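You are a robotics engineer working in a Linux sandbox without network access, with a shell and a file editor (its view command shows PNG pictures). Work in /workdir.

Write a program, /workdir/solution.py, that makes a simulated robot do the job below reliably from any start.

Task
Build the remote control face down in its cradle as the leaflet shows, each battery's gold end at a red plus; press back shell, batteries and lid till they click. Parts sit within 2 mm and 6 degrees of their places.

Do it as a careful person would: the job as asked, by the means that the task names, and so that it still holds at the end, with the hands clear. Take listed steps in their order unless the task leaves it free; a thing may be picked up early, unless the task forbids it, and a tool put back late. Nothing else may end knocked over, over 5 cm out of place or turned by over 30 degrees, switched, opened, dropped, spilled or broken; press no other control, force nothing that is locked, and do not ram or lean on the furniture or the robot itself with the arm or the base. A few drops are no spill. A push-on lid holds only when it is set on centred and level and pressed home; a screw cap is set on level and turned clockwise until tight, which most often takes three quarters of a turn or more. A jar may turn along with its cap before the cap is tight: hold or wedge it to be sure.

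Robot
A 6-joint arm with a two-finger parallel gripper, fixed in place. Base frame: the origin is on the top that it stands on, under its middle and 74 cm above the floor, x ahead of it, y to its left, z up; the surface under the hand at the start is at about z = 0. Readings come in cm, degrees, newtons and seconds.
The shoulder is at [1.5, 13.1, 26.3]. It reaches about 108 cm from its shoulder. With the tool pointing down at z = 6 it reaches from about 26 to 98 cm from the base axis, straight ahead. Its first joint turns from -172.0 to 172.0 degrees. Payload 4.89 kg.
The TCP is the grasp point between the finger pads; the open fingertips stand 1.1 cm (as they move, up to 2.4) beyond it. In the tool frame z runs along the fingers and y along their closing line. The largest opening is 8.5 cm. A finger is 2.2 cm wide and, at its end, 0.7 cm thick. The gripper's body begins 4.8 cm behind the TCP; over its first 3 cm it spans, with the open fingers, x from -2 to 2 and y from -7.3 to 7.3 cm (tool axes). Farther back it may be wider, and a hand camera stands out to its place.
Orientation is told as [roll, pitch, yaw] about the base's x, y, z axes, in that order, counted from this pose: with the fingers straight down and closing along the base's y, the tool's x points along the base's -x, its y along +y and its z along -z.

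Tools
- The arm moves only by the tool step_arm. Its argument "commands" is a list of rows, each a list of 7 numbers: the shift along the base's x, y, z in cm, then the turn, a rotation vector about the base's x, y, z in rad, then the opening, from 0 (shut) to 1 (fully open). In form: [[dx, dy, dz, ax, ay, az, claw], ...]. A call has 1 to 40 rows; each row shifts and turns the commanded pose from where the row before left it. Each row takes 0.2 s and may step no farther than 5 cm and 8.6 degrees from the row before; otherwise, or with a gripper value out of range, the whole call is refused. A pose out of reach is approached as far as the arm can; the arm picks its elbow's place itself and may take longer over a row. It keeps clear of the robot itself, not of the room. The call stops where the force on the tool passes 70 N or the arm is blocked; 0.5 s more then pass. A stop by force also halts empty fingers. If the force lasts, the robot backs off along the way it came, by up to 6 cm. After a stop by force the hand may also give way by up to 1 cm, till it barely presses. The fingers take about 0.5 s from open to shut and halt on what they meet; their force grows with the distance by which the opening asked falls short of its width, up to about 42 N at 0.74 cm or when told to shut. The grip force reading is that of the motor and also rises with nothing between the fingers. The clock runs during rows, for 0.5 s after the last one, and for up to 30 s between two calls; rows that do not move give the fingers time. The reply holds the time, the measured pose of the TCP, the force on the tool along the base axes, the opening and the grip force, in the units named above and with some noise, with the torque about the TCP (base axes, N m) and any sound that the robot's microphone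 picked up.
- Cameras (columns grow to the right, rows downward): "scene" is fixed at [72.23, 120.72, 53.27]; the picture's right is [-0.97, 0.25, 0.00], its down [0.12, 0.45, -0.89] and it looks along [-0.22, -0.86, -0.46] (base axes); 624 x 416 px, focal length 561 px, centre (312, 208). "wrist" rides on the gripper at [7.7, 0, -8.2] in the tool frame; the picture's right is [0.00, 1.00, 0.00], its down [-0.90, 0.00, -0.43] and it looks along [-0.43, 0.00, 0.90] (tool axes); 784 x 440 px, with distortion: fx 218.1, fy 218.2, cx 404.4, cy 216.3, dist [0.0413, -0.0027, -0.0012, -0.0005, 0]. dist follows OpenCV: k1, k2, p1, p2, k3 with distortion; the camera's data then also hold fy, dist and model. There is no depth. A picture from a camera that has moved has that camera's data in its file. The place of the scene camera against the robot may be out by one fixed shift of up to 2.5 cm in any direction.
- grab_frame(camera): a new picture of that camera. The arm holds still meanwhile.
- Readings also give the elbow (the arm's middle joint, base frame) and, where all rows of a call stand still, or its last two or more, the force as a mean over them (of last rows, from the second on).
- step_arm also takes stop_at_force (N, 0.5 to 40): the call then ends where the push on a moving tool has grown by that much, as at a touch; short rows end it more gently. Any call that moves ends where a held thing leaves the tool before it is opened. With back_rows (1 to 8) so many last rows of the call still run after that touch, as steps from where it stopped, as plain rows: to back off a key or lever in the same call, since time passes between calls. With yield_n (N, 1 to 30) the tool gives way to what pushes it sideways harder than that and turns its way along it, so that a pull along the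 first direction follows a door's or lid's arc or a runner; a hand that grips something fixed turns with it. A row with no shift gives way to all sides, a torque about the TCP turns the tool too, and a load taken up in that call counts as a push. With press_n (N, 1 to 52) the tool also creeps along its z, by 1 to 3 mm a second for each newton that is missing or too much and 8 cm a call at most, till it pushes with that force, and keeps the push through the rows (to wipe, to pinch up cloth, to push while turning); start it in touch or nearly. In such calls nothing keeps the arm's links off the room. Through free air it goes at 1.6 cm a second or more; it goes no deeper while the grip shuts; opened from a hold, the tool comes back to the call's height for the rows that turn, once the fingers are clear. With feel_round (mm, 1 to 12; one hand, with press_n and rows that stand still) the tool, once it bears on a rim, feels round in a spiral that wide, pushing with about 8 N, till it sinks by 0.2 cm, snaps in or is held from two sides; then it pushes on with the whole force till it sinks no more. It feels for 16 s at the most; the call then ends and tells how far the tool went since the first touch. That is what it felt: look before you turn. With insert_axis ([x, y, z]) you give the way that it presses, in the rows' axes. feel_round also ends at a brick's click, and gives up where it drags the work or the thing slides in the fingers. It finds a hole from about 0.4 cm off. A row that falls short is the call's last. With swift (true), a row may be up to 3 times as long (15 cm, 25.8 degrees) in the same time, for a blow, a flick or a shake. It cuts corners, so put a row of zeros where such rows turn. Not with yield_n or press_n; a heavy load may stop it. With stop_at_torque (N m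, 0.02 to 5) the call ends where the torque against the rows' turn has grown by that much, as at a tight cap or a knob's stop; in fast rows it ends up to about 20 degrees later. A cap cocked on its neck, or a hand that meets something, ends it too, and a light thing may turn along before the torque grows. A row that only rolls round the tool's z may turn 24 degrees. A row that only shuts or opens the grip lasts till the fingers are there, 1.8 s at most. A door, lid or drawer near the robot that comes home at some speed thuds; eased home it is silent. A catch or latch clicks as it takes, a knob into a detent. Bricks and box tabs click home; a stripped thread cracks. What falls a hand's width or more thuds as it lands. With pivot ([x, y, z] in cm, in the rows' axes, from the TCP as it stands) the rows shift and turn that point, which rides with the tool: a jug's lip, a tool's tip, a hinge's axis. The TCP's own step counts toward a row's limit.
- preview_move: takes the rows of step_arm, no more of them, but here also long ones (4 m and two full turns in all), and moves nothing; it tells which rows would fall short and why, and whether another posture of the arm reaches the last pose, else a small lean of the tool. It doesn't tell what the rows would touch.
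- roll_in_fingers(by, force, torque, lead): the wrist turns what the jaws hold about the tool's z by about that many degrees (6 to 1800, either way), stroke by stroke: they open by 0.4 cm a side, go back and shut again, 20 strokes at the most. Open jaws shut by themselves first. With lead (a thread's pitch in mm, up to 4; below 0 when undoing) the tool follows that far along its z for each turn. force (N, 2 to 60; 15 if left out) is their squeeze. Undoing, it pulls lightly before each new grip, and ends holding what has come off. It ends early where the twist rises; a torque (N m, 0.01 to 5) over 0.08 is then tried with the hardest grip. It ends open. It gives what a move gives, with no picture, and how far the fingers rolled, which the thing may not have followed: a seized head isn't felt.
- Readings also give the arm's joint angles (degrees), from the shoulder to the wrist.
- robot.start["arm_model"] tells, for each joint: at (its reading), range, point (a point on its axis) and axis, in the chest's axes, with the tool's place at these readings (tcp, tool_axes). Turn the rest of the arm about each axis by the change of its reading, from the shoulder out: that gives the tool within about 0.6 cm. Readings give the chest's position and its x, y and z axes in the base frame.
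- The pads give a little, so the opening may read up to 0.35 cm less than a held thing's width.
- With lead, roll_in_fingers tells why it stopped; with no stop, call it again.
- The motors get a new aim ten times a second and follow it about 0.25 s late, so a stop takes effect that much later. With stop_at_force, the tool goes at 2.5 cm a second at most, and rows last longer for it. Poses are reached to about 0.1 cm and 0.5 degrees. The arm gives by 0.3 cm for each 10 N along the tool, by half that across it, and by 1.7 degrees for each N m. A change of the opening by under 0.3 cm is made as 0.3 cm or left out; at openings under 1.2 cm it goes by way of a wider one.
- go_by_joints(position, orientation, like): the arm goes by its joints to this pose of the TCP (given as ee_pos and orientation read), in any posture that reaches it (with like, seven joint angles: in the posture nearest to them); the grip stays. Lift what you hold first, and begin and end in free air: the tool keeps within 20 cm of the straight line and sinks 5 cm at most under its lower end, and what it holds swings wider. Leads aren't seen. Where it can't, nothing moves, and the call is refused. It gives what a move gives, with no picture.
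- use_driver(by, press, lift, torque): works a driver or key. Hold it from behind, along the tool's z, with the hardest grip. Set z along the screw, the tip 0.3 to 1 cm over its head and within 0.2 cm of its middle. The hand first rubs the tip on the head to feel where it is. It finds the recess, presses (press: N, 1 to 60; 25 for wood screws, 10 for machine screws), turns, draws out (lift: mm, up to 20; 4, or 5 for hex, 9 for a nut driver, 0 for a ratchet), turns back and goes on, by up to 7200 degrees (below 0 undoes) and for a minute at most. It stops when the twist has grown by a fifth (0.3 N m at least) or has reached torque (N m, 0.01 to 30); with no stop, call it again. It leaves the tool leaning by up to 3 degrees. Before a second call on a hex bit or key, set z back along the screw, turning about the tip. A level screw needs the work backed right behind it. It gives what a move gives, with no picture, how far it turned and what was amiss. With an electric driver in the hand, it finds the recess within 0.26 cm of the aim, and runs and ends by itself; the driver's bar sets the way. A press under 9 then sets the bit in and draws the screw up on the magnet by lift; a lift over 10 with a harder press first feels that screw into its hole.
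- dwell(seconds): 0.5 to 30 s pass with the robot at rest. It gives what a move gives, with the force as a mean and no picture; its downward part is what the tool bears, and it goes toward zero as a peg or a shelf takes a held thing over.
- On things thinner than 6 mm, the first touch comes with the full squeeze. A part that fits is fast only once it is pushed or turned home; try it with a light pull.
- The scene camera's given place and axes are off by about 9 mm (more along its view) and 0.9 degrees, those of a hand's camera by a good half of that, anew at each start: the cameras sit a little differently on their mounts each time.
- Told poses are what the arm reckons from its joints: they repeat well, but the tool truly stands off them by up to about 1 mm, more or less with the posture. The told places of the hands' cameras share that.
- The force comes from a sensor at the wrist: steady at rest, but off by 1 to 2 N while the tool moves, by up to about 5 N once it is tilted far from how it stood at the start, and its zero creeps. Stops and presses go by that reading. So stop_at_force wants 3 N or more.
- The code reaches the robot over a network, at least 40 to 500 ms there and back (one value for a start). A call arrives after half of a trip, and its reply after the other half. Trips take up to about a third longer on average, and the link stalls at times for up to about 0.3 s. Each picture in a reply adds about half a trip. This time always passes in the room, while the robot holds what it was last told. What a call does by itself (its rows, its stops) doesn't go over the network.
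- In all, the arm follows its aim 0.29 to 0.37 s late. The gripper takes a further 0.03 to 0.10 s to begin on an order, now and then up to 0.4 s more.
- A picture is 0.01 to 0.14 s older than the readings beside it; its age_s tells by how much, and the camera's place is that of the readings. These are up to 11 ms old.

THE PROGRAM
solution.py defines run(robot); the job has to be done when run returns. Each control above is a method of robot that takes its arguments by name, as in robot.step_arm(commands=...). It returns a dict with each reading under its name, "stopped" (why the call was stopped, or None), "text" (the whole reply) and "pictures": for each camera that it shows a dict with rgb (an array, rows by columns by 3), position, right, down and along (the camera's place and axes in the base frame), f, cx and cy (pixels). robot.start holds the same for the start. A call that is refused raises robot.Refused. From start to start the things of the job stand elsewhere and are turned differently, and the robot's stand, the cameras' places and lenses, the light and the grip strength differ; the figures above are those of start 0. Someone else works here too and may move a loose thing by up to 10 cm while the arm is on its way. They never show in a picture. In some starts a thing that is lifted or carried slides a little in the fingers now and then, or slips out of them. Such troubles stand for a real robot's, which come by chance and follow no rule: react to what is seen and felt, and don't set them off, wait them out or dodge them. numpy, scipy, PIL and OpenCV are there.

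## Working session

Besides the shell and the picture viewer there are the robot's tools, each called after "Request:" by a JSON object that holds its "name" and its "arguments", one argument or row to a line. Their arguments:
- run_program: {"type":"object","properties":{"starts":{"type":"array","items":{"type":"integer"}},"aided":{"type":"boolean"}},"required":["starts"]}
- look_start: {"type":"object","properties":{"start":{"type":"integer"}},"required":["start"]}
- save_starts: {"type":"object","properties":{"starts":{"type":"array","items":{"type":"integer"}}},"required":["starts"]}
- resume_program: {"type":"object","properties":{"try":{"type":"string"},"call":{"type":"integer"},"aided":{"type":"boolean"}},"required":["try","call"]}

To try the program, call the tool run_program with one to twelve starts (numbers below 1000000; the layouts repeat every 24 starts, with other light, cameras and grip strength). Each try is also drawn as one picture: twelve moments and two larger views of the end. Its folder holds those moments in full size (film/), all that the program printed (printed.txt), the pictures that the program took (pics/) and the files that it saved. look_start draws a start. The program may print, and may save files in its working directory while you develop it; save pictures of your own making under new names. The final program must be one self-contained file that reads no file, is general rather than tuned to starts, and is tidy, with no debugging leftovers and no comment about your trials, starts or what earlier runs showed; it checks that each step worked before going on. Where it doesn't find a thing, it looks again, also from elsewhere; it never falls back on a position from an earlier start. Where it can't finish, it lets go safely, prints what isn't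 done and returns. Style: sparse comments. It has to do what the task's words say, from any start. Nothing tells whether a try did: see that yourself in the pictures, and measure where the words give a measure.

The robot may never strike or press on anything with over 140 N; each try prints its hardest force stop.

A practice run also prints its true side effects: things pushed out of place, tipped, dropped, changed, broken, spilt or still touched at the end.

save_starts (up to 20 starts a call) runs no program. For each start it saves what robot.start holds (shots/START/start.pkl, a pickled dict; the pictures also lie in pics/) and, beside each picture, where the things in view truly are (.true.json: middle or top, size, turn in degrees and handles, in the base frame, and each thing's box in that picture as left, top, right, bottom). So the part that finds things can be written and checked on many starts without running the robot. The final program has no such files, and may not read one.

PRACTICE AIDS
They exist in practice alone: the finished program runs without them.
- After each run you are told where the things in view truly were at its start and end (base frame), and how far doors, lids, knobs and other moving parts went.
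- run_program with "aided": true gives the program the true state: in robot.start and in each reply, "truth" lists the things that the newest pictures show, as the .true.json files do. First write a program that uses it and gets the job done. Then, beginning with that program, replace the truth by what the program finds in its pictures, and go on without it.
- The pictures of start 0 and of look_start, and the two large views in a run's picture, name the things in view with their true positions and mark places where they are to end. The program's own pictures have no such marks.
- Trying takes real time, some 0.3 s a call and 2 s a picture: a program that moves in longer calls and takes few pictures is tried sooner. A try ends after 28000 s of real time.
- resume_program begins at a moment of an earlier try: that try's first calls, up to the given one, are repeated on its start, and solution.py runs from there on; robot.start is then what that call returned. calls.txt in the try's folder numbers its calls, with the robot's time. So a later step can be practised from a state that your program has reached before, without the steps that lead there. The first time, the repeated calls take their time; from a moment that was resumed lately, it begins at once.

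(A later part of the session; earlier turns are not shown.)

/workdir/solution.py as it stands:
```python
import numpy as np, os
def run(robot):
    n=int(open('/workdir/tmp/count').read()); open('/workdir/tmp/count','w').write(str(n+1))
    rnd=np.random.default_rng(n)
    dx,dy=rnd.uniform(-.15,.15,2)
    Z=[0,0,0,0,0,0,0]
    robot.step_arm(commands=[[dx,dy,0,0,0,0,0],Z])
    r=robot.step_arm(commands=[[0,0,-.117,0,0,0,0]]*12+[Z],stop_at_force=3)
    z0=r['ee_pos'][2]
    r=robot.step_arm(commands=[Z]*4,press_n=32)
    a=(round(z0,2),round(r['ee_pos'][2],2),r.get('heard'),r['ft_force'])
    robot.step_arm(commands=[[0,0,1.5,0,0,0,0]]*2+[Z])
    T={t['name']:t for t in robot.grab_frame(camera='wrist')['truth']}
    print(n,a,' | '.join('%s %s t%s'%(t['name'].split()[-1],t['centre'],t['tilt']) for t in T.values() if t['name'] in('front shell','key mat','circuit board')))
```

```bash
cd /workdir && cat src/f_world.py src/g_find.py src/h_station.py
```

```text
from e_arm import *  # dev


# ---------------------------------------------------------------- moving about the station

HIGH = 5.0


def hand_balls(width):
    """Centres and radii of balls that cover the hand, in the tool's axes."""
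    tip = tip_of(width)
    pairs = [(0, width / 2 + 0.35, tip - 0.9, 1.3), (0, width / 2 + 0.7, tip - 3, 1.4),
             (0, width / 2 + 1.3, tip - 6, 2.2), (0, 4.6, -8.5, 2.6)]
    return np.array([(x, k * y, z, r) for x, y, z, r in pairs for k in SIDES]
                    + [(0, 0, -11, 4.2), (0, 0, -17, 4.2), (-4.4, 0, -11, 2.8), (8.4, 0, -9.8, 2.2)])


class Relief:
    """The heights of all that is known round a spot."""

    def __init__(self, bodies, spot, half=14, scale=10):
        self.spot, self.scale, self.n = spot, scale, int(half * scale)
        far, n = 600.0, self.n
        back = inv(pose((*spot[:2], far), np.diag([1.0, -1, -1])))
        near = render([(s, back @ T) for s, T in bodies], far * scale, np.array([n, n]), (2 * n + 1, 2 * n + 1))[1]
        self.heights, self.grown = np.maximum(far - 1 / np.maximum(near, 0.5 / far), 0), {}

    def under(self, points, margin=0.1):
        """The greatest height within margin of each point."""
        if margin not in self.grown:
            k = 2 * round(margin * self.scale) + 1
            self.grown[margin] = cv2.dilate(self.heights, cv2.getStructuringElement(cv2.MORPH_ELLIPSE, (k, k)))
        q = np.clip(np.round((points[..., :2] - self.spot[:2]) * (1, -1) * self.scale) + self.n, 0, 2 * self.n).astype(int)
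        return self.grown[margin][q[..., 1], q[..., 0]]

    def clearance(self, points, margin=0.1):
        return (points[..., 2] - self.under(points, margin)).min()


class Mover(Arm):
    """The arm, keeping clear of the leaflets and of what lies on the table."""

    def __init__(self, robot):
        super().__init__(robot)
        self.leaflets, self.load = [], np.zeros((0, 4))
        self.home = np.array([55.0, 5.0, 40.0])

    def margins(self, T, width=None):
        """The least distance of hand, load and wrist from leaflets and table, and how far the pose is within reach."""
        _, wrist, within = self.posture(T)
        balls = np.vstack([hand_balls(self.opening if width is None else width), self.load])
        points, radii = np.vstack([apply(T, balls[:, :3]), wrist]), np.r_[balls[:, 3], np.full(len(wrist), 5.0)]
        least = min((points[:, 2] - radii)[6:12].min() + 1, wrist[:, 2].min() - 9.5)
        for P in self.leaflets:
            q = apply(inv(P @ pose(R=turn('x', SLOPE))), points)
            away = q - np.clip(q, (-22, -5, -14), (22, 30.6, 0))
            least = min(least, (np.linalg.norm(away, axis=1) - radii).min())
        return np.array([least, within])

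    def room(self, T, width=None):
        least, within = self.margins(T, width)
        return least if within > 0 else -1.0

    def passable(self, path, *ends):
        """Whether a path is free, or at least no tighter than its ends."""
        need = np.min([(2.0, 0.0), *(self.margins(T) - 0.05 for T in ends)], 0)
        return all((self.margins(T) > need).all() for T in path)

    def lowest(self, T, relief=None):
        """The least height of hand and load over the table, or over a relief."""
        balls = np.vstack([hand_balls(self.opening), self.load])
        centres = apply(T, balls[:, :3])
        return (centres[:, 2] - balls[:, 3] - (np.maximum(relief.under(centres, 1.5), 1.2) if relief else 0)).min()

    def scene(self):
        return []

    def landscape(self, spot, half=28):
        return Relief([b for b in self.scene() if b[0] is not LEAFLET], spot, half, 3)

    def travel(self, goal):
        """Goes through free air, by way of home as far as that is needed."""
        for attempt in range(3):
            ends = [raised(T, max(HIGH - self.lowest(T), 0)) for T in (self.aim, goal)]
            for share in (0, 0.08, 0.2, 0.4, 0.7, 1)[2 * attempt:]:
                via = [pose(T[:3, 3] + share * (self.home - T[:3, 3]), T[:3, :3]) for T in ends]
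                path = self.through(ends[0], *via * bool(share), ends[1])
                if self.passable(path, *ends) and min(map(self.lowest, path)) > HIGH - 0.2:
                    break
            else:
                raise Trouble('no free way for the arm')
            if self.follow(self.through(self.aim, ends[0]) + path + self.through(ends[1], goal)):
                return
        raise Trouble('the arm did not get to where it was sent')

    def stance(self, place, target, yaw):
        """A free pose of the tool from which the camera, at about that place, sees the target."""
        relief = self.landscape(place)
        for shift in (0, 2, 4, 7, 11, 16):
            at = place + shift * unit(self.home - place)
            for spin in (0, 30, -30, 60, -60, 180, 90, -90, 135, -135):
                ahead, _, below = turn('z', -yaw - spin) @ (target - at)
                for tip in (0, -10, 10, -22):
                    T = downward(0, 0, 0, yaw + spin, 9 - np.degrees(np.arctan2(ahead, -below)) + tip)
                    T[:3, 3] = at - T[:3, :3] @ MOUNT[:3, 3]
                    x, _, z = apply(inv(T @ MOUNT), target)
                    if abs(x) < 0.8 * z and T[2, 2] < -0.7 and self.room(T) > 2 \
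                            and self.lowest(T) > 3.5 and self.lowest(T, relief) > 0.6:
                        return T
        raise Trouble('no place to look from')

    def look_at(self, target, yaw, back=0.0, side=0.0, height=13.5):
        self.travel(self.stance(target + turn('z', yaw) @ (-back, side, height), target, yaw))
        return self.look()
from f_world import *  # dev


# ---------------------------------------------------------------- finding shapes in pictures

# Log brightness, red - blue and green - magenta against the table top, then the spreads of brightness and of hue.
PAINTS = {
    'table': (0, 0, 0, 0.45, 0.06), 'wood': (0.15, 0.93, 0.05, 0.45, 0.1), 'slate': (-0.35, 0.15, 0.01, 0.4, 0.05),
    'white': (0.55, 0.31, 0, 0.35, 0.05), 'grey': (0.3, 0.2, 0, 0.3, 0.05), 'black': (-1.2, 0.28, 0, 0.5, 0.12),
    'navy': (-0.5, -0.29, 0.03, 0.4, 0.1), 'orange': (-0.1, 1.65, -0.05, 0.4, 0.2), 'green': (-0.55, 0, 0.66, 0.4, 0.14),
    'ruby': (-1.3, 0.95, -0.38, 0.5, 0.22), 'pink': (0.1, 0.85, -0.36, 0.3, 0.1), 'gold': (-0.3, 1.6, 0.4, 0.6, 0.22),
    'yellow': (0.35, 1.8, 0.55, 0.3, 0.22), 'red': (-0.1, 1.1, -0.38, 0.5, 0.25), 'steel': (0.2, 0.3, 0, 0.6, 0.07),
    'sage': (0.15, 0.31, 0.1, 0.35, 0.05)}
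GROUNDS = ('table', 'wood', 'slate', 'white', 'black')
OPPONENT = np.float32([[1 / 3, 1 / 3, 1 / 3], [1, 0, -1], [-0.5, 1, -0.5]])


def tints(image):
    return cv2.transform(np.log(np.maximum(image, 0) + 6), OPPONENT)


def table_tint(view):
    """The blue of the table top as this camera shows it."""
    t = tints(blur(view.rgb.astype(np.float32), 1.5))[:240:3, ::3].reshape(-1, 3)
    t = t[t[:, 0] > np.median(t[:, 0]) - 0.7]
    blue = np.percentile(t[:, 1], 6)
    for _ in range(4):
        tint = np.median(t[np.abs(t[:, 1] - blue) < 0.09], 0)
        blue = tint[1]
    return tint


def misfit(tint, paint):
    *mean, bright, hue = PAINTS[paint]
    d = (tint - np.float32(mean)) / np.float32([bright, hue, 0.7 * hue])
    return 3 * np.log1p(total(d * d) / 5) + np.float32(np.log(bright * hue * hue))


def edges(tint):
    """Edge directions as doubled-angle vectors, near unit length where the edge is clear."""
    tint = blur(tint * np.float32([1, 0.6, 0.6]), 0.8)
    gx, gy = (cv2.Sobel(tint, -1, *d, scale=0.125) for d in ((1, 0), (0, 1)))
    xx, yy = total(gx * gx), total(gy * gy)
    return np.dstack([xx - yy, 2 * total(gx * gy)]) / (xx + yy + 0.03 ** 2)[..., None]


class Plan:
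    """A view redrawn from straight above, on a level grid round a point."""

    def __init__(self, view, spot, half, scale, known=()):
        self.spot, self.scale, self.n = spot, scale, int(half * scale)
        offset = view.lens[:3, 3] - spot
        self.back = inv(pose(view.lens[:3, 3], np.diag([1.0, -1, -1])))
        self.f, self.centre = scale * offset[2], self.n + scale * offset[:2] * (1, -1)
        self.drift = -scale * offset[:2] * (1, -1) / offset[2]
        steps = np.arange(-self.n, self.n + 1) / scale
        self.points = spot + np.dstack([*np.meshgrid(steps, -steps), np.zeros((len(steps),) * 2)])
        detail = view.eye.f[0] / np.linalg.norm(offset) / scale
        image, self.valid = view.sample(*view.project(self.points), max(0.6, 0.45 * detail))
        self.tone, _ = render([(s, self.back @ T) for s, T in known], self.f, self.centre, self.valid.shape)
        self.known = np.array(['table'] + [p for s, _ in known for p in s.paints])
        self.valid &= view.clear_of_hand(self.points) & ~self.expects('print')
        self.tint = tints(image) - view.eye.table
        self.edges = edges(self.tint) * cv2.erode(self.valid.astype(np.uint8), np.ones((5, 5)))[..., None]
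        self.grounds = {p: misfit(self.tint, p) for p in GROUNDS}
        if known:
            for p in set(self.known[np.unique(self.tone)]) - {'white', 'black', 'print'} | set(GROUNDS[:3]):
                self.grounds[p] = misfit(self.tint, p) + (3 if p in GROUNDS else 30) * ~self.expects(p)

    def expects(self, paint):
        return cv2.dilate((self.known == paint)[self.tone].astype(np.uint8), np.ones((5, 5))) > 0

    def odds(self, paint):
        """From -1 to 1, how much more a pixel looks like the paint than like a background."""
        rival = np.min([m for p, m in self.grounds.items() if p != paint], 0)
        odds = np.tanh(0.4 * (rival - misfit(self.tint, paint))) * self.valid
        if paint == 'ruby':
            odds = np.maximum(odds, 0.7 * self.odds('white'))  # it glares
        return np.where(self.expects(paint), np.minimum(odds, 0), odds).astype(np.float32)

    def seek(self, shape):
        self.shape, self.paints = shape, sorted(set(shape.paints) - {'steel'})
        odds = [self.odds(p) for p in self.paints]
        self.cues = [*odds, np.maximum(odds[self.paints.index(shape.lead)], 0), *cv2.split(self.edges)]
        self.index = np.array([-1] + [self.paints.index(p) if p != 'steel' else -1 for p in shape.paints])
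        return self

    def match(self, T, reach):
        """The shape's score for shifts from T of up to reach pixels."""
        shape, P = self.shape, self.back @ T
        q = apply(P, shape.corners)
        q = self.f * q[:, :2] / q[:, 2:] + self.centre
        low = np.floor(q.min(0)).astype(int) - 5
        w, h = np.ceil(q.max(0)).astype(int) + 6 - low
        tone, near = render([(shape, P)], self.f, self.centre - low, (w, h))
        inside = tone > 0
        look = np.float32([(0, 0, 0)] + [PAINTS[p][:3] for p in shape.paints])
        look[shape.tones + 1, 0] += 0.35 * (shape.normal @ T[2, :3] - 1)
        tint = look[tone]
        tint[inside, 0] -= np.minimum(0.6 * (1 / near[inside] - 1 / near.max()), 0.3)
        outline = edges(tint)
        masks = [(self.index[tone] == i).astype(np.float32) for i in range(len(self.paints))]
        shares = [m.sum() ** 0.5 for m in masks]
        grown = cv2.dilate(inside.astype(np.float32), None)
        hull = cv2.fillConvexPoly(0 * grown, cv2.convexHull(cv2.findNonZero(grown)), 1)
        ring, holes = cv2.dilate(hull, np.ones((7, 7))) - hull, hull - grown
        stencil = [m / max(s * sum(shares), 1) for m, s in zip(masks, shares)] \
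            + [-0.7 * ring / ring.sum() - 0.5 * holes / (holes.sum() + 0.03 * hull.sum())] \
            + list(cv2.split(outline / (outline ** 2).sum()))
        score = 0
        for cue, weights in zip(self.cues, stencil):
            window = cv2.warpAffine(cue, np.float32([[1, 0, reach - low[0]], [0, 1, reach - low[1]]]),
                                    (w + 2 * reach, h + 2 * reach), flags=cv2.INTER_NEAREST)
            score = score + cv2.matchTemplate(window, weights, cv2.TM_CCORR)
        return score / 2


def spots(shape, views, height, size, scale, half, known=()):
    """Places where the views show a blot of the shape's leading paint, best first."""
    found = []
    for view in views:
        plan = Plan(view, np.r_[(view.lens[:3, 3] + 0.3 * half * view.lens[:3, 2])[:2], height], half, scale, known)
        odds = np.maximum(plan.odds(shape.lead), 0)
        blot = blur(odds, size * scale) - blur(odds + 0.3 * ~plan.valid.astype(bool), 2.2 * size * scale).astype(np.float32)
        peaks = (blot >= cv2.dilate(blot, np.ones((2 * int(1.5 * size * scale) + 1,) * 2))) & (blot > 0.02)
        found += zip(blot[peaks], plan.points[peaks])
    kept = []
    for _, p in sorted(found, key=lambda f: -f[0]):
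        if all(np.linalg.norm(p - q) > 2 * size + 1 for q in kept):
            kept.append(p)
    return kept


def search(shape, turns, spot, views, reach, scale, rises=(0,), known=()):
    """For each orientation, the best pose near spot and its score; best first."""
    half = reach + np.linalg.norm(shape.high - shape.middle) + 2
    plans = [Plan(view, spot, half, scale, known).seek(shape) for view in views]
    n, found = int(reach * scale), []
    shifts = np.round([[p.drift * dz for p in plans] for dz in rises]).astype(int)
    extra = int(np.abs(shifts).max())
    for R in turns:
        T = pose(spot - R @ shape.middle, R)
        maps = [p.match(T, n + extra) for p in plans]
        scores = np.array([sum(m[y:y + 2 * n + 1, x:x + 2 * n + 1] for m, (x, y) in zip(maps, row + extra))
                           for row in shifts]) / len(plans)
        k, i, j = np.unravel_index(scores.argmax(), scores.shape)
        found.append((scores.max(), pose(((j - n) / scale, (n - i) / scale, rises[k])) @ T))
    return sorted(found, key=lambda f: -f[0])


def spins(step, middle=0.0, span=360):
    return [turn('z', middle + a) for a in np.arange(-span / 2, span / 2, step) + step / 2]


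def leaflet_feet(views, middle, yaw):
    """Poses of the leaflets near a place, told by the straight white edge that each stands on."""
    scale = 2
    plans = [Plan(view, np.r_[middle[:2], 0], 90, scale) for view in views]
    seen = [p.valid * (np.hypot(*(p.points - v.lens[:3, 3]).T[:2]).T < 1.3 * v.lens[2, 3]) for p, v in zip(plans, views)]
    blue = sum(s * np.clip(p.tint[..., 1] / 0.12 - 1, -1, 1) for p, s in zip(plans, seen)) / np.maximum(sum(seen), 1)
    white = sum(s * p.odds('white') for p, s in zip(plans, seen)) / np.maximum(sum(seen), 1)
    steps = np.arange(-26 * scale, 26 * scale + 1) / scale
    grid = np.stack(np.meshgrid(steps, -steps), -1)
    angles, scores = yaw + np.arange(-30, 31, 2), []
    for angle in angles:
        x, y = (grid @ turn('z', angle)[:2, :2]).transpose(2, 0, 1)
        sheet, before = (np.abs(x) < 21) & (y > 0) & (y < 1.6), (np.abs(x) < 21) & (y < 0) & (y > -1.6)
        beside = (np.abs(np.abs(x) - 23) < 2) & (y > 0) & (y < 1.6)
        scores.append(cv2.filter2D(white, -1, 0.4 * (sheet / sheet.sum() - before / before.sum()))
                      - cv2.filter2D(blue, -1, 0.2 * beside / beside.sum()))
    scores, points, found = np.array(scores), plans[0].points, []
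    scores[:, (points - middle) @ turn('z', yaw)[:, 1] < 6] = 0
    while scores.max() > 0.45 and len(found) < 4:
        k, i, j = np.unravel_index(scores.argmax(), scores.shape)
        found.append(flat(*points[i, j], angles[k]))
        scores[:, np.linalg.norm(points - points[i, j], axis=2) < 38] = 0
    return found
from g_find import *  # dev


# ---------------------------------------------------------------- the station

class Station(Mover):
    """Finds the fixed things, and sets the camera right against them."""

    def __init__(self, robot):
        super().__init__(robot)
        self.cradle, self.trays, self.survey = None, [], []

    @property
    def fixtures(self):
        return [(CRADLE, self.cradle), *zip(TRAYS, self.trays)]

    def find_trays(self):
        self.move(raised(self.aim, 42 - self.aim[2, 3]))
        views, seen = [], []
        for bearing in (20, -25, 0, 55, -60):
            self.travel(downward(*turn('z', bearing) @ (52, 0, 42), bearing - 90, 8))
            views.append(self.look())
            if self.eye.table is None:
                self.eye.table = table_tint(views[0])
            for spot in spots(TRAYS[1], views[-1:], 0.8, 6, 1.5, 60)[:4]:
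                seen.append(search(TRAYS[1], spins(3, 0, 180), spot, views[-1:], 5, 2.5)[0])
            pairs = [(a + b, A, B) for a, A in seen for b, B in seen
                     if min(a, b) > 0.45 and 26 < gap(A, B)[0] < 46 and np.hypot(*B[:2, 3]) < 95
                     and np.hypot(*A[:2, 3]) < np.hypot(*B[:2, 3])]
            if len(views) < 2 or not pairs:
                continue
            pair = max(pairs, key=lambda p: p[0])[1:]
            for A, B in (pair, pair[::-1]):
                x, y, _ = A[:3, 3] - B[:3, 3]
                yaw = np.degrees(np.arctan2(y, x))
                self.cradle = flat(*(A[:2, 3] + B[:2, 3]) / 2, 0, yaw)
                self.trays = [flat(*T[:2, 3], 0, yaw + wrap(2 * (yaw_of(T) - yaw)) / 2) for T in (A, B)]
                self.leaflets = leaflet_feet(views, self.cradle[:3, 3], yaw)
                if any((np.abs((inv(self.cradle) @ L)[:2, 3] - (0, 18)) < (24, 11)).all() for L in self.leaflets):
                    return views
        raise Trouble('the parts boards and the leaflet are not to be seen')

    def find_station(self):
        overviews = self.find_trays()
        middle, yaw = apply(self.cradle, (0, 0, 1.2)), yaw_of(self.cradle)
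        self.home = apply(self.cradle, (0, -10, 32))
        views = [self.look_at(middle, yaw + 90, 3, 0, 24)]
        score, self.cradle = search(CRADLE, spins(2, yaw, 30), middle, views, 4, 5)[0]
        if score < 0.15:
            raise Trouble('the cradle is not to be seen')
        self.trays = [search(s, spins(1, yaw_of(T), 10), apply(T, s.middle), views, 2, 4)[0][1]
                      for s, T in zip(TRAYS, self.trays)]
        middle, yaw = apply(self.cradle, (0, 0, 1.2)), yaw_of(self.cradle)
        views += [self.look_at(middle, yaw + spin, back, 0, height)
                  for spin, back, height in ((0, 1, 16), (0, 10, 12), (180, 10, 12), (180, 1, 16))]
        self.cradle, *self.trays = calibrate(self.eye, self.fixtures, views, zooms=(0.2, 0.4, 0.8))
        self.close_views = views
        self.survey = [views[0]] + self.look_round()
        self.leaflets = leaflet_feet(overviews + self.survey, middle, yaw)

    def look_round(self):
        views = []
        for x, y in ((-26, 8), (-26, -16), (0, -18), (0, 10), (24, 8), (24, -16)):
            with suppress(Trouble):
                views.append(self.look_at(apply(self.cradle, (x, y, 0)), yaw_of(self.cradle) + 90, 3, 0, 26))
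        return views
```

```bash
cd /workdir && cat src/i_survey.py src/j_grips.py
```

```text
from h_station import *  # dev


# ---------------------------------------------------------------- finding the parts

class Part:
    """A loose part. girth: size of its blot of colour; height: of its middle, mostly; tips: how it may lie tilted;
    stand: the board and the place on it that are meant for it."""

    def __init__(self, name, shape, girth, height, twofold=False, tips=(), stand=None):
        self.name, self.shape, self.girth, self.height, self.twofold = name, shape, girth, height, twofold
        self.tips, self.stand = [turn('xy', t) for t in tips], stand
        self.radius = np.linalg.norm(shape.high - shape.middle)
        self.pose, self.score, self.doubt, self.seated = None, 0.0, 1.5, False
        self.sightings, self.views, self.misses, self.shifts = [], [], [], 0

    @property
    def middle(self):
        return apply(self.pose, self.shape.middle)

    def missed(self, T):
        """How often the tool has failed at about this pose."""
        return sum(far < 0.7 and angle < 25 for far, angle in (gap(T, P) for P in self.misses))

    def turns(self, rests=()):
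        step = np.clip(28 / self.radius, 3, 15)
        return spins(step, 0, 180 if self.twofold else 360) + [S @ R for R in rests for S in spins(step)]


def all_parts():
    rolls = [(0, a) for a in (90, 180, 30, 60, 120, 150)]
    pitches = [(a, 0) for a in (90, 30, 60, 135)]
    tilts = [(0, 180), (12, 0), (-12, 0), (0, 15), (0, -15), (0, 30), (0, -30)]
    return {p.name: p for p in (
        Part('filter', FILTER, 2.5, 0.8, True),
        Part('circuit board', BOARD, 2.0, 2.0, tips=tilts, stand=(0, -5.14, 3.0)),
        Part('battery lid', LID, 1.3, 1.7, tips=tilts, stand=(0, 5.0, 5.74)),
        Part('front shell', FRONT, 2.5, 1.2, tips=tilts[1:]),
        Part('back shell', BACK, 2.5, 0.8, tips=tilts[1:]),
        Part('display', DISPLAY, 1.3, 1.7, tips=tilts, stand=(1, -5.16, -2.05)),
        Part('display frame', FRAME, 1.7, 1.7, True, tilts, stand=(1, -5.16, 5.44)),
        Part('key mat', MAT, 1.8, 0.7, tips=tilts),
        Part('rocker', ROCKER, 0.8, 0.7, True, rolls + [(20, 0)]),
        Part('power key', POWER, 0.6, 0.7, True, rolls + pitches + [(30, 30), (30, -30)]),
        Part('infrared window', WINDOW, 0.6, 0.8, True, pitches + [(180, 0), (0, 25)]),
        *(Part(f'{n} battery', BATTERY, 0.45, 0.9, tips=[(a, 0) for a in (-35, -18, 18, 35)]) for n in ('first', 'second')))}


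def best_views(views, point, radius, count):
    """The views that show a place most clearly."""
    points = point + np.c_[np.vstack([disc(radius, n=6), (0, 0)]), np.zeros(7)]

    def merit(view):
        u, v = view.project(points)
        h, w = view.rgb.shape[:2]
        shown = np.mean((u > 3) & (u < w - 4) & (v > 3) & (v < h - 4) & view.clear_of_hand(points))
        offset = view.lens[:3, 3] - point
        return shown ** 3 * offset[2] / (offset @ offset)

    ranked = sorted(views, key=merit, reverse=True)[:count]
    return [v for v in ranked if merit(v) > 0.4 * merit(ranked[0])]


def sight(part, views, cradle, hints, known):
    """Scores and rough poses for a part from views far off, best first."""
    places = [(p, 0) for p in spots(part.shape, views, part.height, part.girth, 4, 32, known)
              if (np.abs(apply(inv(cradle), p)[:2] - (-3, -8)) < (50, 34)).all()][:6]
    found = []
    for spot, bonus in places + [(hint, 0.15) for hint in hints]:
        shown = best_views(views, spot, part.radius, 3)
        if shown:
            turns = part.turns(part.tips[:1] if part.radius < 2.5 else ())
            score, T = search(part.shape, turns, spot, shown, 1.2 + 0.7 * part.radius,
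                              np.clip(30 / part.radius, 4, 8), np.arange(0.3, 2.4, 0.45) - spot[2], known)[0]
            found.append((score + bonus, T))
    return sorted(found, key=lambda f: -f[0])


def likeness(shape, T, views, known):
    """How well the views bear a pose out: about 0 for nothing there, 0.4 to 0.9 for the real thing."""
    middle, half = apply(T, shape.middle), np.linalg.norm(shape.high - shape.middle) + 1.5
    return np.mean([Plan(v, middle, half, 12, known).seek(shape).match(T, 0)[0, 0] for v in views])


def unexplained(shape, poses, views, others):
    """For each of some rival poses, how much of the pictures it leaves unexplained."""
    points = np.vstack([apply(T, shape.corners) for T in poses])
    rests = np.full(len(poses), 1e-6)
    for view in views:
        patch = Patch(view, points, 2 if np.ptp(points, axis=0).max() < 8 else 1, 6)
        for i, T in enumerate(poses if patch.inner.any() else ()):
            rest = patch.image - blur(patch.colours(patch.draw([(shape, T), *others])[0]), patch.sigma)
            rests[i] += np.log1p(total(rest * rest)[patch.inner] / 60).mean()
    return rests / len(views)


def around(bodies, spot, radius):
    return [(s, T) for s, T in bodies
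            if np.linalg.norm(apply(T, s.middle) - spot) < radius + np.linalg.norm(s.high - s.middle)]


def spun(shape, T, degrees):
    """The pose turned about the shape's own middle."""
    return T @ pose(shape.middle) @ flat(0, 0, 0, degrees) @ pose(-shape.middle)


def pin_down(part, spot, views, known, reach=1.5):
    """Score and exact pose of a part that lies near a spot, from close views."""
    shape, small = part.shape, part.radius < 3.1
    found = [T for _, T in search(shape, part.turns(part.tips), spot, views, reach, np.clip(36 / part.radius, 4, 12),
                                  np.arange(-0.9, 1.3, 0.3), known)]
    level = next(T for T in found if tilt_of(T) < 1)
    rough = [level, spun(shape, level, 90)] if small else [level]
    for T in found:
        if len(rough) < (6 if small else 3) and all(gap(spun(shape, T, a), Q)[1] > (28 if small else 10) for Q in rough
                                                    for a in ((0, 180) if part.twofold else (0,))):
            rough.append(T)
    others = around(known, apply(level, shape.middle), part.radius + 2)
    zooms = (0.3, 0.6, 1) if part.radius > 5 else (0.6, 1.2, 2)
    poses = [refine(shape, T, views, others, zooms) for T in rough]
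    relief = Relief([b for b in others if b[0] in (CRADLE, *TRAYS)], apply(level, shape.middle))
    if shape is BATTERY:  # its glinting end can tilt a free fit
        resting = raised(level, -relief.clearance(apply(level, shape.points()), 0))
        poses.append(refine(shape, resting, views, others, zooms, LEVEL))
    sunk = [np.percentile(relief.under(q, 0) - q[:, 2], 90) for q in (apply(T, shape.points()) for T in poses)]
    scores = np.array([likeness(shape, T, views, known) - 0.07 * (tilt_of(T) > 150) for T in poses])
    scores -= np.clip(np.array(sunk) - 0.3, 0, 0.3)
    rests = unexplained(shape, poses, views, others)
    best = np.argmax(scores - 3 * rests / rests.min())
    part.rivals = list(zip(scores, rests, poses))  # dev
    return scores[best], poses[best]


def outward(T, views, others):
    """The window's tabs sit nearer to its outer face: its pose with that face the right way round, and how clearly."""
    poses = [refine(WINDOW, spun(WINDOW, T, a), views, others, (2, 3)) for a in (0, 180)]
    rests = unexplained(WINDOW, poses, views, others)
    return poses[rests.argmin()], rests.max() / rests.min() - 1
from i_survey import *  # dev


# ---------------------------------------------------------------- ways to take a part

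@cache
def finger_points(shut, wide):
    """Points on what the fingers sweep between two openings, in the tool's axes."""
    tip = tip_of(shut)
    x, y = np.meshgrid(np.linspace(-0.98, 0.98, 11), np.linspace(shut / 2 + 0.1, wide / 2 + 0.58, 9))
    points = [np.c_[x.ravel(), y.ravel(), np.full(x.size, tip)]]
    for back in (0.15, 0.4, 0.8, 1.3, 2, 2.9, 3.8, 5, 6.2):
        half, outer = np.interp(back, (0, 3.8, 6.2), (1.1, 1.1, 1.9)), np.interp(back, (0, 3.8, 6.2), (0.68, 1.3, 3.1))
        x, y = np.meshgrid(np.linspace(-half, half, 7), np.linspace(shut / 2, wide / 2 + outer, 4))
        points.append(np.c_[x.ravel(), y.ravel(), np.full(x.size, tip - back)])
    points = np.vstack(points)
    return np.vstack([points, points * (1, -1, 1)])


class Grip:
    """The tool's pose in a part's axes. ground: the height of the tips over the ground, where that is to be felt first;
    rough: good only for moving the part, which may turn as it is squeezed."""

    def __init__(self, T, width, cost, ground=None, rough=False):
        self.pose, self.width, self.cost, self.ground, self.rough = T, width, cost, ground, rough


def grip_at(point, yaw, width, depth, lean=0.0, cost=0.0, ground=None):
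    """A grip that closes along the part's y turned by yaw, with the tips depth beyond the point."""
    corner = HALF_TIP * np.sign(lean) * (ground is not None)
    return Grip(downward(*point, yaw, lean) @ pose((corner, 0, depth - tip_of(width))), width, cost, ground)


def both(yaw):
    return yaw, yaw + 180


def shell_grips(width, z, depth):
    return [grip_at((0, y, z), yaw, width, depth - less, lean, abs(y) / 3 + abs(lean) / 15 + 3 * less)
            for y in (0, -1.2, 1.2, -2.4, 2.4, -3.4, 3.4) for yaw in both(90) for less in (0, 0.2)
            for lean in (0, -8, 8, -16, 16, 25, 35)]


def plate_grips(width, below):
    return [grip_at((0, 0, 0), yaw, width, below) for yaw in both(0)] \
        + [grip_at((0, 0, 0.03), yaw, width, 0, cost=3, ground=0) for yaw in both(0)]


def key_grips(length, inward):
    return [grip_at((0.45 * inward, 0, FLANGE), yaw, length, FLANGE - 0.07, ground=0.07) for yaw in both(0)]


# The grips by which each part can be built in. The rounded tips hold only from about 0.3 below an edge.
FITTING_GRIPS = {
    FRONT: shell_grips(5.46, 0.5, 0.25),
    FRAME: plate_grips(4.0, 0.12),
    DISPLAY: plate_grips(3.48, 0.21),
    ROCKER: key_grips(3.7, 1),
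    POWER: key_grips(1.7, -1),
    MAT: key_grips(5.6, 0),
    WINDOW: [grip_at((0, 0, 1.15), yaw, 0.78, 0.55) for yaw in both(0)],
    BOARD: [grip_at((0, -0.39, 1.06), yaw, 1.18, 0.62, 0, cost) for yaw, cost in ((90, 0), (0, 1), (180, 1), (270, 2))],
    BACK: shell_grips(5.48, 1.0, 0.4),
    BATTERY: [grip_at((0, y, 0), yaw, 1.02, 0.35, cost=abs(y)) for y in (0, -0.6, 0.6, -1.2, 1.2) for yaw in both(90)],
    LID: [grip_at((0, y, 0), yaw, 3.08, 0.28, cost=abs(y)) for y in (0, -0.6, 0.6) for yaw in both(90)]
    + [grip_at((0, 0, 0), yaw, 3.08, 0, lean, 6 - lean / 20, 0) for yaw in both(90) for lean in (50, 40)]}


def pinch(shape, P, relief, tips):
    """The rough grip on a shape at P with the middle of the fingertips over a pose, as deep as they can go; or None."""
    body = apply(P, shape.points(0.1))

    def between(T, half=HALF_TIP):
        q = apply(inv(T), body)
        return q[(np.abs(q[:, 0]) < half) & (q[:, 2] < -0.13)]

    def tool(T, q):
        return T @ pose((0, (q[:, 1].min() + q[:, 1].max()) / 2, -tip_of(min(np.ptp(q[:, 1]), FULL))))

    tips = raised(tips, body[:, 2].min() - tips[2, 3] + HALF_TIP * abs(tips[2, 0]))
    q = between(tips)
    if not len(q) or np.ptp(q[:, 1]) > FULL - 1:
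        return None
    width = round(np.ptp(q[:, 1]), 1)
    free = relief.clearance(apply(tool(tips, q), finger_points(width, width + 0.5))) - 0.02
    tips = raised(tips, -min(free, 0.5))
    q = between(tips)
    if not len(q) or not 0.3 < np.ptp(q[:, 1]) < FULL - 1 or q[:, 2].min() < -5:
        return None
    width, pads = np.ptp(q[:, 1]), [q[k * q[:, 1] > (k * q[:, 1]).max() - 0.04][:, ::2] for k in SIDES]
    low, high = np.maximum(*(p.min(0) for p in pads)), np.minimum(*(p.max(0) for p in pads))
    askew, spread = np.linalg.norm(np.maximum(low - high, 0)) / width, np.linalg.norm(np.maximum(high - low, 0))
    depth, wedge = -low[1], np.ptp(between(tips, HALF_TIP + 0.3)[:, 1]) - width
    lever = np.linalg.norm(apply(inv(tips) @ P, shape.middle)[::2] - (low + high) / 2)
    if askew > 0.4 or depth < 0.19 or wedge > 0.2:
        return None
    cost = 12 * askew + 15 * wedge + 0.8 / (spread + 0.25) + 0.3 / (depth - 0.1) + lever / 3 + 8 * abs(tips[2, 1])
    return Grip(inv(P) @ tool(tips, q), round(width, 2), cost, 0.02 if free < 0.5 else None, True)


def pinches(shape, P, relief):
    """Rough grips, cheapest first. A slight roll of the hand lengthens its reach."""
    middle, body = apply(P, shape.middle), apply(P, shape.a)
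    axes = [np.degrees(np.arctan2(y, x)) for x, y, z in P[:3, :3].T if abs(z) < 0.99]
    square, grips = {round(a + k) % 360 for a in axes for k in range(0, 360, 90)}, []
    for yaw in square | set(range(0, 360, 20)):
        along = turn('z', yaw)[:, 0]
        ends = np.sort((body - middle) @ along)[[0, -1]]
        for x in np.linspace(ends[0] - 0.3, ends[1] + 0.3, 9):
            grips += [pinch(shape, P, relief, downward(*middle + x * along, yaw, lean))
                      for lean in (-45, -30, -15, 0, 15, 30, 45, 58)]
            grips += [pinch(shape, P, relief, downward(*middle + x * along, yaw) @ pose(R=turn('x', roll)))
                      for roll in (-9, -5, 5, 9) if yaw in square]
    return sorted(filter(None, grips), key=lambda grip: grip.cost)
```

```bash
cd /workdir && cat src/k_plan.py; cat dev/build.py
```

```text
from j_grips import *  # dev


# ---------------------------------------------------------------- finding parts and planning how to take them

def zooms_for(part):
    return (1, 2) if part.radius < 5 else (0.6, 1.2)


def upright(shape, T):
    """A battery's pose with its own z as far up as it goes."""
    if shape is not BATTERY:
        return T
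    x = unit(np.cross(T[:3, 1], UP))
    return pose(T[:3, 3], np.c_[x, T[:3, 1], np.cross(x, T[:3, 1])])


def is_level(T, within=0.5):
    return abs(tilt_of(T) - 90) > 90 - within


def levelled(part, views, others):
    """The part's pose; what lies nearly level is taken to lie level."""
    T = upright(part.shape, part.pose)
    if not is_level(T, 1.2 if part.radius > 5 else 5.5):
        return T
    R = Rotation.align_vectors([UP * np.sign(T[2, 2])], [T[:3, 2]])[0].as_matrix() @ T[:3, :3]
    T = pose(apply(T, part.shape.middle) - R @ part.shape.middle, R)
    return refine(part.shape, T, views, others, zooms_for(part)[1:], (1, 1, 1, 1e-4, 1e-4, 1))


class Planner(Station):
    def __init__(self, robot):
        super().__init__(robot)
        self.parts, self.held, self.hold = all_parts(), None, None

    def scene(self, *without):
        parts = [p for p in self.parts.values() if p.pose is not None and p not in without and p is not self.held]
        return [*self.fixtures, *zip(STANDS, self.trays), *((LEAFLET, T) for T in self.leaflets),
                *((p.shape, p.pose) for p in parts)]

    def near(self, part):
        return around(self.scene(part), part.middle, part.radius + 2)

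    def take_stock(self):
        """Rough places of the loose parts. The shells look alike and may lie on each other, so both orders are tried."""
        def spot(part):
            part.pose = None
            found = sight(part, self.survey, self.cradle, hints[part], self.scene())
            part.sightings = [f for f in found if f[0] > 0.1]
            score, part.pose = part.sightings[0] if part.sightings else (0.0, None)
            return score

        loose, hints, scores = [p for p in self.parts.values() if not p.seated], {}, {}
        for part in loose:
            hints[part] = [part.middle] if part.pose is not None else \
                [apply(self.trays[part.stand[0]], (*part.stand[1:], part.height))] if part.stand else []
            part.pose = None
        front, back = self.parts['front shell'], self.parts['back shell']
        for part in loose:
            scores[part] = spot(part)
            if part is back and front in loose:
                first = [(p.sightings, p.pose) for p in (front, back)]
                front.pose = None
                if spot(back) + spot(front) < scores[front] + scores[back]:
                    (front.sightings, front.pose), (back.sightings, back.pose) = first
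        log('stock', [(p.name[:9], p.sightings[0][0] if p.sightings else None) for p in loose])  # dev

    def inspect(self, part, spot):
        """Score, pose and views of the part, looked for closely round a spot; what lies oddly is viewed from all sides."""
        known = self.scene(part, *[self.parts['back shell']] * (part.shape is FRONT))
        height, views = 15 if part.radius > 5 else 12.5, []
        for stances in (((90, 2.5, -5.5), (90, 9, 0), (90, 2.5, 5.5)), ((180, 9, 0), (270, 7, 0), (0, 9, 0))):
            for yaw, back, side in stances:
                with suppress(Trouble):
                    views.append(self.look_at(spot, yaw_of(self.cradle) + yaw, back, side, height))
            if not views:
                raise Trouble('no place to look from')
            score, T = pin_down(part, spot, views, known, 8 if part.radius > 7 else part.doubt)
            log('inspect', part.name, score, T)  # dev
            snap(views[1], [(part.shape, T)])  # dev
            if score < 0.15 or tilt_of(upright(part.shape, T)) < 20 and not part.misses:
                break
        return score, T, views

    def search_near(self, part, spot):
        """The likeliest places for the part within a hand's width of a spot."""
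        spot, places = np.r_[spot[:2], 1.2], []
        with suppress(Trouble):
            views = [self.look_at(spot, yaw_of(self.cradle) + 90, 3, side, 19) for side in (-6, 6)]
            for score, T in search(part.shape, part.turns(part.tips[:2]), spot, views, 12, np.clip(30 / part.radius, 4, 8),
                                   np.arange(-1, 2.2, 0.4), self.scene(part)):
                place = apply(T, part.shape.middle)
                if score > 0.2 and all(np.linalg.norm(place - p) > 2 for p in places):
                    places.append(place)
                    log('!near', score, T)  # dev
        return places[:2]

    def places(self, part):
        """Where to look for a part, from ever wider searches."""
        if part.pose is not None:
            yield part.middle
            yield from self.search_near(part, part.middle)
        self.survey = self.look_round()
        self.take_stock()
        yield from (apply(T, part.shape.middle) for _, T in part.sightings[:3])
        for y in (0, -19):
            for x in (0, -19, 19, -36):
                yield from self.search_near(part, apply(self.cradle, (x, y, 0)))

    def find(self, part, places, least=0.3):
        """Looks closely at one place after another till the part is seen well; tells whether it was seen at all.
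        The farther from where it last was, and from the work, the better it has to be seen."""
        self.opening, best, last = FULL, (least, None), part.middle if part.score else None
        for k, place in enumerate(places):
            with suppress(*FAULTS):
                found = self.inspect(part, place)
                far = 0 if last is None else np.interp(np.linalg.norm(place - last), (4, 25), (0, 0.15))
                outside = np.interp(abs(apply(inv(self.cradle), place)[0] + 6), (38, 46), (0, 0.15))
                best = max(best, (found[0] - far - outside, found), key=lambda b: b[0])
            if best[0] > max(0.42 - 0.06 * k, 0.27):
                break
        if best[1]:
            part.score, part.pose, part.views = best[1]
            part.pose, part.doubt = levelled(part, part.views, self.near(part)), 1.5
        return bool(best[1])

    def locate(self, part):
        if not self.find(part, self.places(part), 0.2):
            raise Trouble(f'the {part.name} is not to be found')

    def ground(self, part, half=14, scale=10):
        """The relief round a part, lowered where the part is seen a little too deep in it."""
        relief = Relief(self.scene(part), part.middle, half, scale)
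        lowest = apply(part.pose, part.shape.points())[:, 2].min()
        floor = 0.8 if lowest > 0.5 and relief.under(part.middle, 0) > 0.7 else 0.0
        relief.heights -= np.clip(floor - lowest, 0, 0.28)
        return relief

    def awkward(self, T, width):
        room = min(self.room(P, width) for P in (T, backed(T, 4), raised(T, 4)))
        return np.inf if room < 0.5 else 1 / room + abs(self.posture(T)[0]) / 300

    def approach(self, T, width, relief):
        """The opening with which to come to a grip, and a cost that tells how tight it is."""
        for cost, (spare, margin) in enumerate(((1.0, 0.3), (0.7, 0.2), (0.5, 0.1))):
            if relief.clearance(apply(T, finger_points(width, width + spare)), margin) > -0.04:
                balls = hand_balls(width + spare)[6:]
                if relief.clearance(apply(T, balls[:, :3]) - np.outer(balls[:, 3], UP), 1.5) > -0.3:
                    return width + spare, cost + self.awkward(T, width + spare)
        return width, np.inf

    def choose(self, part, seat, twofold):
        """The best grip that takes the part as it lies and can bring it to its seat, or None."""
        relief, best = self.ground(part), (np.inf, None)
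        relief.heights -= np.interp(part.shifts, (1, 5), (0, 0.2))  # ever less fussy where moving it has not helped
        for grip in FITTING_GRIPS[part.shape]:
            for spin in (0, 180) if twofold else (0,):
                T = spun(part.shape, part.pose, spin) @ grip.pose
                if grip.cost >= best[0] or T[2, 2] > -0.4 or part.missed(T) > 2:
                    continue
                wide, cost = self.approach(T, grip.width, relief)
                cost += grip.cost + self.awkward(seat @ grip.pose, wide) + 2 * part.missed(T)
                if cost < best[0]:
                    best = cost, (grip, spin, wide)
        return best[1]

    def neighbours(self, part, margin):
        """The loose parts within margin of a part; without a margin, those that lie on it."""
        own = Relief([(part.shape, part.pose)], part.middle)

        def meets(other):
            points = apply(other.pose, other.shape.points())
            under = own.under(points, margin)
            return ((under > 0.05) & (points[:, 2] > under + 0.2 - 9 * margin)).any()

        return [p for p in self.parts.values()
                if p.pose is not None and p.shape is not FILTER and not p.seated and p is not part and meets(p)]

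    def parking(self, part):
        """A free spot on the table, well within reach."""
        bodies = [(inv(T), s) for s, T in self.scene(part) if s is not LEAFLET]

        def merit(p):
            free = min(np.linalg.norm(q - np.clip(q, s.low, s.high)) for q, s in ((apply(B, p), s) for B, s in bodies))
            return min(free - part.radius, 8) - 0.2 * abs(np.linalg.norm((p - self.shoulder)[:2]) - 56) \
                - 0.05 * np.linalg.norm(p - part.middle)

        return max(apply(self.cradle, [(x, y, 0) for x in range(-28, 30, 3) for y in range(-28, -12, 3)]), key=merit)

    def choose_shift(self, part):
        """A grip for a part that lies badly, and the tool's pose for setting it down as upright as can be."""
        spot = self.parking(part)
        here, there = self.ground(part), Relief(self.scene(part), spot, 24, 5)
        outward = np.degrees(np.arctan2(spot[1], spot[0]))
        best = np.inf, None
        for grip in pinches(part.shape, part.pose, here) + FITTING_GRIPS[part.shape]:
            T = part.pose @ grip.pose
            if T[2, 2] > -0.5 or grip.cost > best[0] or part.missed(T):
                continue
            wide, cost = self.approach(T, grip.width, here)
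            cost += grip.cost + 3 * (1 + T[2, 2])
            hold = inv(grip.pose)
            for lean in range(-45, 65, 5) if cost < best[0] else ():
                tilt = tilt_of(upright(part.shape, downward(0, 0, 0, 0, lean) @ hold))
                price = cost + np.interp(tilt, (0, 25, 35, 72, 100, 180), (0, 1.5, 6, 9, 20, 40)) + abs(lean) / 60
                for yaw in outward + np.array([90, -90, 0, 180]) if price < best[0] else ():
                    P = downward(0, 0, 0, yaw, lean)
                    P[:3, 3] = spot - apply(P @ hold, part.shape.middle)
                    P = raised(P, 0.05 - apply(P @ hold, part.shape.a)[:, 2].min())
                    drop = max(0.05 - there.clearance(apply(P, finger_points(grip.width, grip.width + 0.7))), 0)
                    P = raised(P, drop)
                    full = price + 2 * drop + self.awkward(P, wide)
                    if full < best[0]:
                        best = full, (grip, wide, P)
        log('shift', best[0], best[1] and (part.pose @ best[1][0].pose, best[1][2], best[1][2] @ inv(best[1][0].pose)))  # dev
        return best[1]

    def ways_out(self, part, relief):
        """Straight ways along which the part can slide onto bare table, each with a cost, cheapest first."""
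        body, ways = apply(part.pose, part.shape.points()), []
        sunk = max(-relief.clearance(body, 0), 0)
        for heading in disc(1, n=24):
            steps = np.outer(np.arange(0, 16.1, 0.5), np.r_[heading, 0])
            under = relief.under(body + steps[:, None], 0)
            covered = (under > 0.3).mean(1)
            climbs = np.maximum.accumulate(covered - np.minimum.accumulate(covered))
            bumps = np.maximum.accumulate((under - body[:, 2]).max(1))
            for k in range(4, len(steps), 2):
                end = part.middle + steps[k]
                x, y, _ = apply(inv(self.cradle), end)
                tight = sum(relief.under(body + steps[k], margin).max() > 0.3 for margin in (0.4, 1.0, 1.6, 2.2))
                if bumps[k] < sunk + 0.15 and covered[k] == 0 and abs(x + 7) < 37 and y > -29:
                    reach = max(abs(np.linalg.norm((end - self.shoulder)[:2]) - 62) - 24, 0)
                    ways.append((k / 10 + 20 * climbs[k] + 1.2 * tight + reach, steps[k]))
        return sorted(ways, key=lambda way: way[0])

    def choose_drag(self, part):
        """The pose in which the shut fingertips meet the part, and the way to draw it to where it can be gripped."""
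        relief, own = self.ground(part, 28, 5), Relief([(part.shape, part.pose)], part.middle)
        own.heights[own.heights == 0] = -9
        tips, best = finger_points(0, 0), (np.inf, None)
        for price, way in self.ways_out(part, relief)[:40]:
            for lean in (0, -12, 12, -24, 24, 36):
                for yaw in range(0, 360, 30) if price + abs(lean) / 12 < best[0] else ():
                    T = downward(0, 0, 0, yaw, lean)
                    T[:3, 3] = part.middle - apply(T, (-HALF_TIP * np.sign(lean), 0, tip_of(0)))
                    T = raised(T, -own.clearance(apply(T, tips), 0))
                    sink = max(apply(T, tips)[:, 2].min() - part.shape.middle[2], 0)
                    path = [pose(t * way - t * sink * UP) @ T for t in np.linspace(0, 1, 6)]
                    if min(relief.clearance(apply(P, tips), 0.2) for P in path) > 0.05:
                        cost = price + abs(lean) / 12 + self.awkward(T, 0) + self.awkward(path[-1], 0) + part.missed(T)
                        best = min(best, (cost, (T, way)), key=lambda b: b[0])
        log('drag', best[0], best[1])  # dev
        return best[1]
#!/usr/bin/env python3
"""Concatenates src into solution.py (or the given path)."""
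import re,sys
names='a_base b_shape c_parts d_fit e_arm f_world g_find h_station i_survey j_grips k_plan k_hands l_job'.split()
text='\n\n'.join('\n'.join(l for l in open(f'/workdir/src/{n}.py').read().split('\n') if not l.endswith('# dev')).strip('\n')+'\n' for n in names)
text=re.sub(r'\n{4,}','\n\n\n',text)
compile(text,'solution.py','exec')
open(sys.argv[1] if len(sys.argv)>1 else '/workdir/solution.py','w').write(text); print(len(text.split('\n')),'lines; longest',max(map(len,text.split('\n'))))
```

```bash
cd /workdir && dev/R && cat solution.py && du -sh runs | tail -1 && for d in runs/0[0-6]*; do rm -rf $d/pics; done; df -h . | tail -1; cat dev/S dev/A
```

```text
import sys; sys.path[:0]=['/workdir/src','/workdir/dev']
from ck import *
def run(robot):
    whole(robot)
44G	runs
/dev/vda        252G   44G   38G  54% /
#!/usr/bin/env python3
"""S [run number] : anomalies of each start of a batch"""
import sys,glob,re,os
runs=sorted(glob.glob('/workdir/runs/*')); n=sys.argv[1] if len(sys.argv)>1 else os.path.basename(runs[-1])[:3]
for r in sorted(glob.glob(f'/workdir/runs/{n}_*'),key=lambda r:int(r.split('start')[-1])):
    S=int(r.split('start')[-1]); out=[]; step=''; last=None; said=None
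    try: L=open(r+'/log.txt').read().split('\n')
    except OSError: print(S,'no log'); continue
    for l in L:
        if l.startswith('== check'): step=l.split()[2]
        note=None
        if l.startswith('!'): note=l[1:100].replace('TROUBLE the ','T:').replace(step.replace('_',' '),'')
        elif l.startswith('shift'): note='shift'+(' NONE' if 'inf' in l else '')
        elif l.startswith('stock') and step: note='resurvey'
        elif l.startswith('heard') and 'snap' not in l: note=l
        elif l=='END': note='END'
        if note:
            if said!=step: out.append('['+step+']'); said=step
            out.append(note+';')
    print(f'{S}(L{S%24})',' '.join(out)[:int(os.environ.get('W',700))])
#!/usr/bin/env python3
"""A [run] : parts that the AUDIT line shows out of place"""
import sys,glob,os,re
runs=sorted(glob.glob('/workdir/runs/*')); n=sys.argv[1] if len(sys.argv)>1 else os.path.basename(runs[-1])[:3]
Z=dict(frame=2.0,display=2.1,rocker=1.8,key=1.8,mat=1.8,window=2.4,board=2.7,shell=3.0,lid=3.9,bat=3.1)
for r in sorted(glob.glob(f'/workdir/runs/{n}_*')):
    L=[l for l in open(r+'/log.txt') if l.startswith('AUDIT')]
    if not L: print(r[-9:],'no audit'); continue
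    bad=[]; items=L[-1][6:].strip().split(' | ')
    for it in items:
        w=it.split(); x,y,z,a=float(w[1]),float(w[2]),float(w[3][1:]),float(w[4][1:]); t=float(w[5][1:]) if len(w)>5 else 0
        if w[0]=='bat': ok=abs(abs(x)-.7)<.15 and abs(y)<.25
        else: ok=max(abs(x),abs(y))<.15 and (abs(a)<3 or w[0] in('frame','rocker','key') and abs(a)>177)
        if not ok or abs(z-Z[w[0]])>.05 or t>1: bad.append(it)
    if bad or len(items)!=11: print(r.split('start')[-1],len(items),bad)
```

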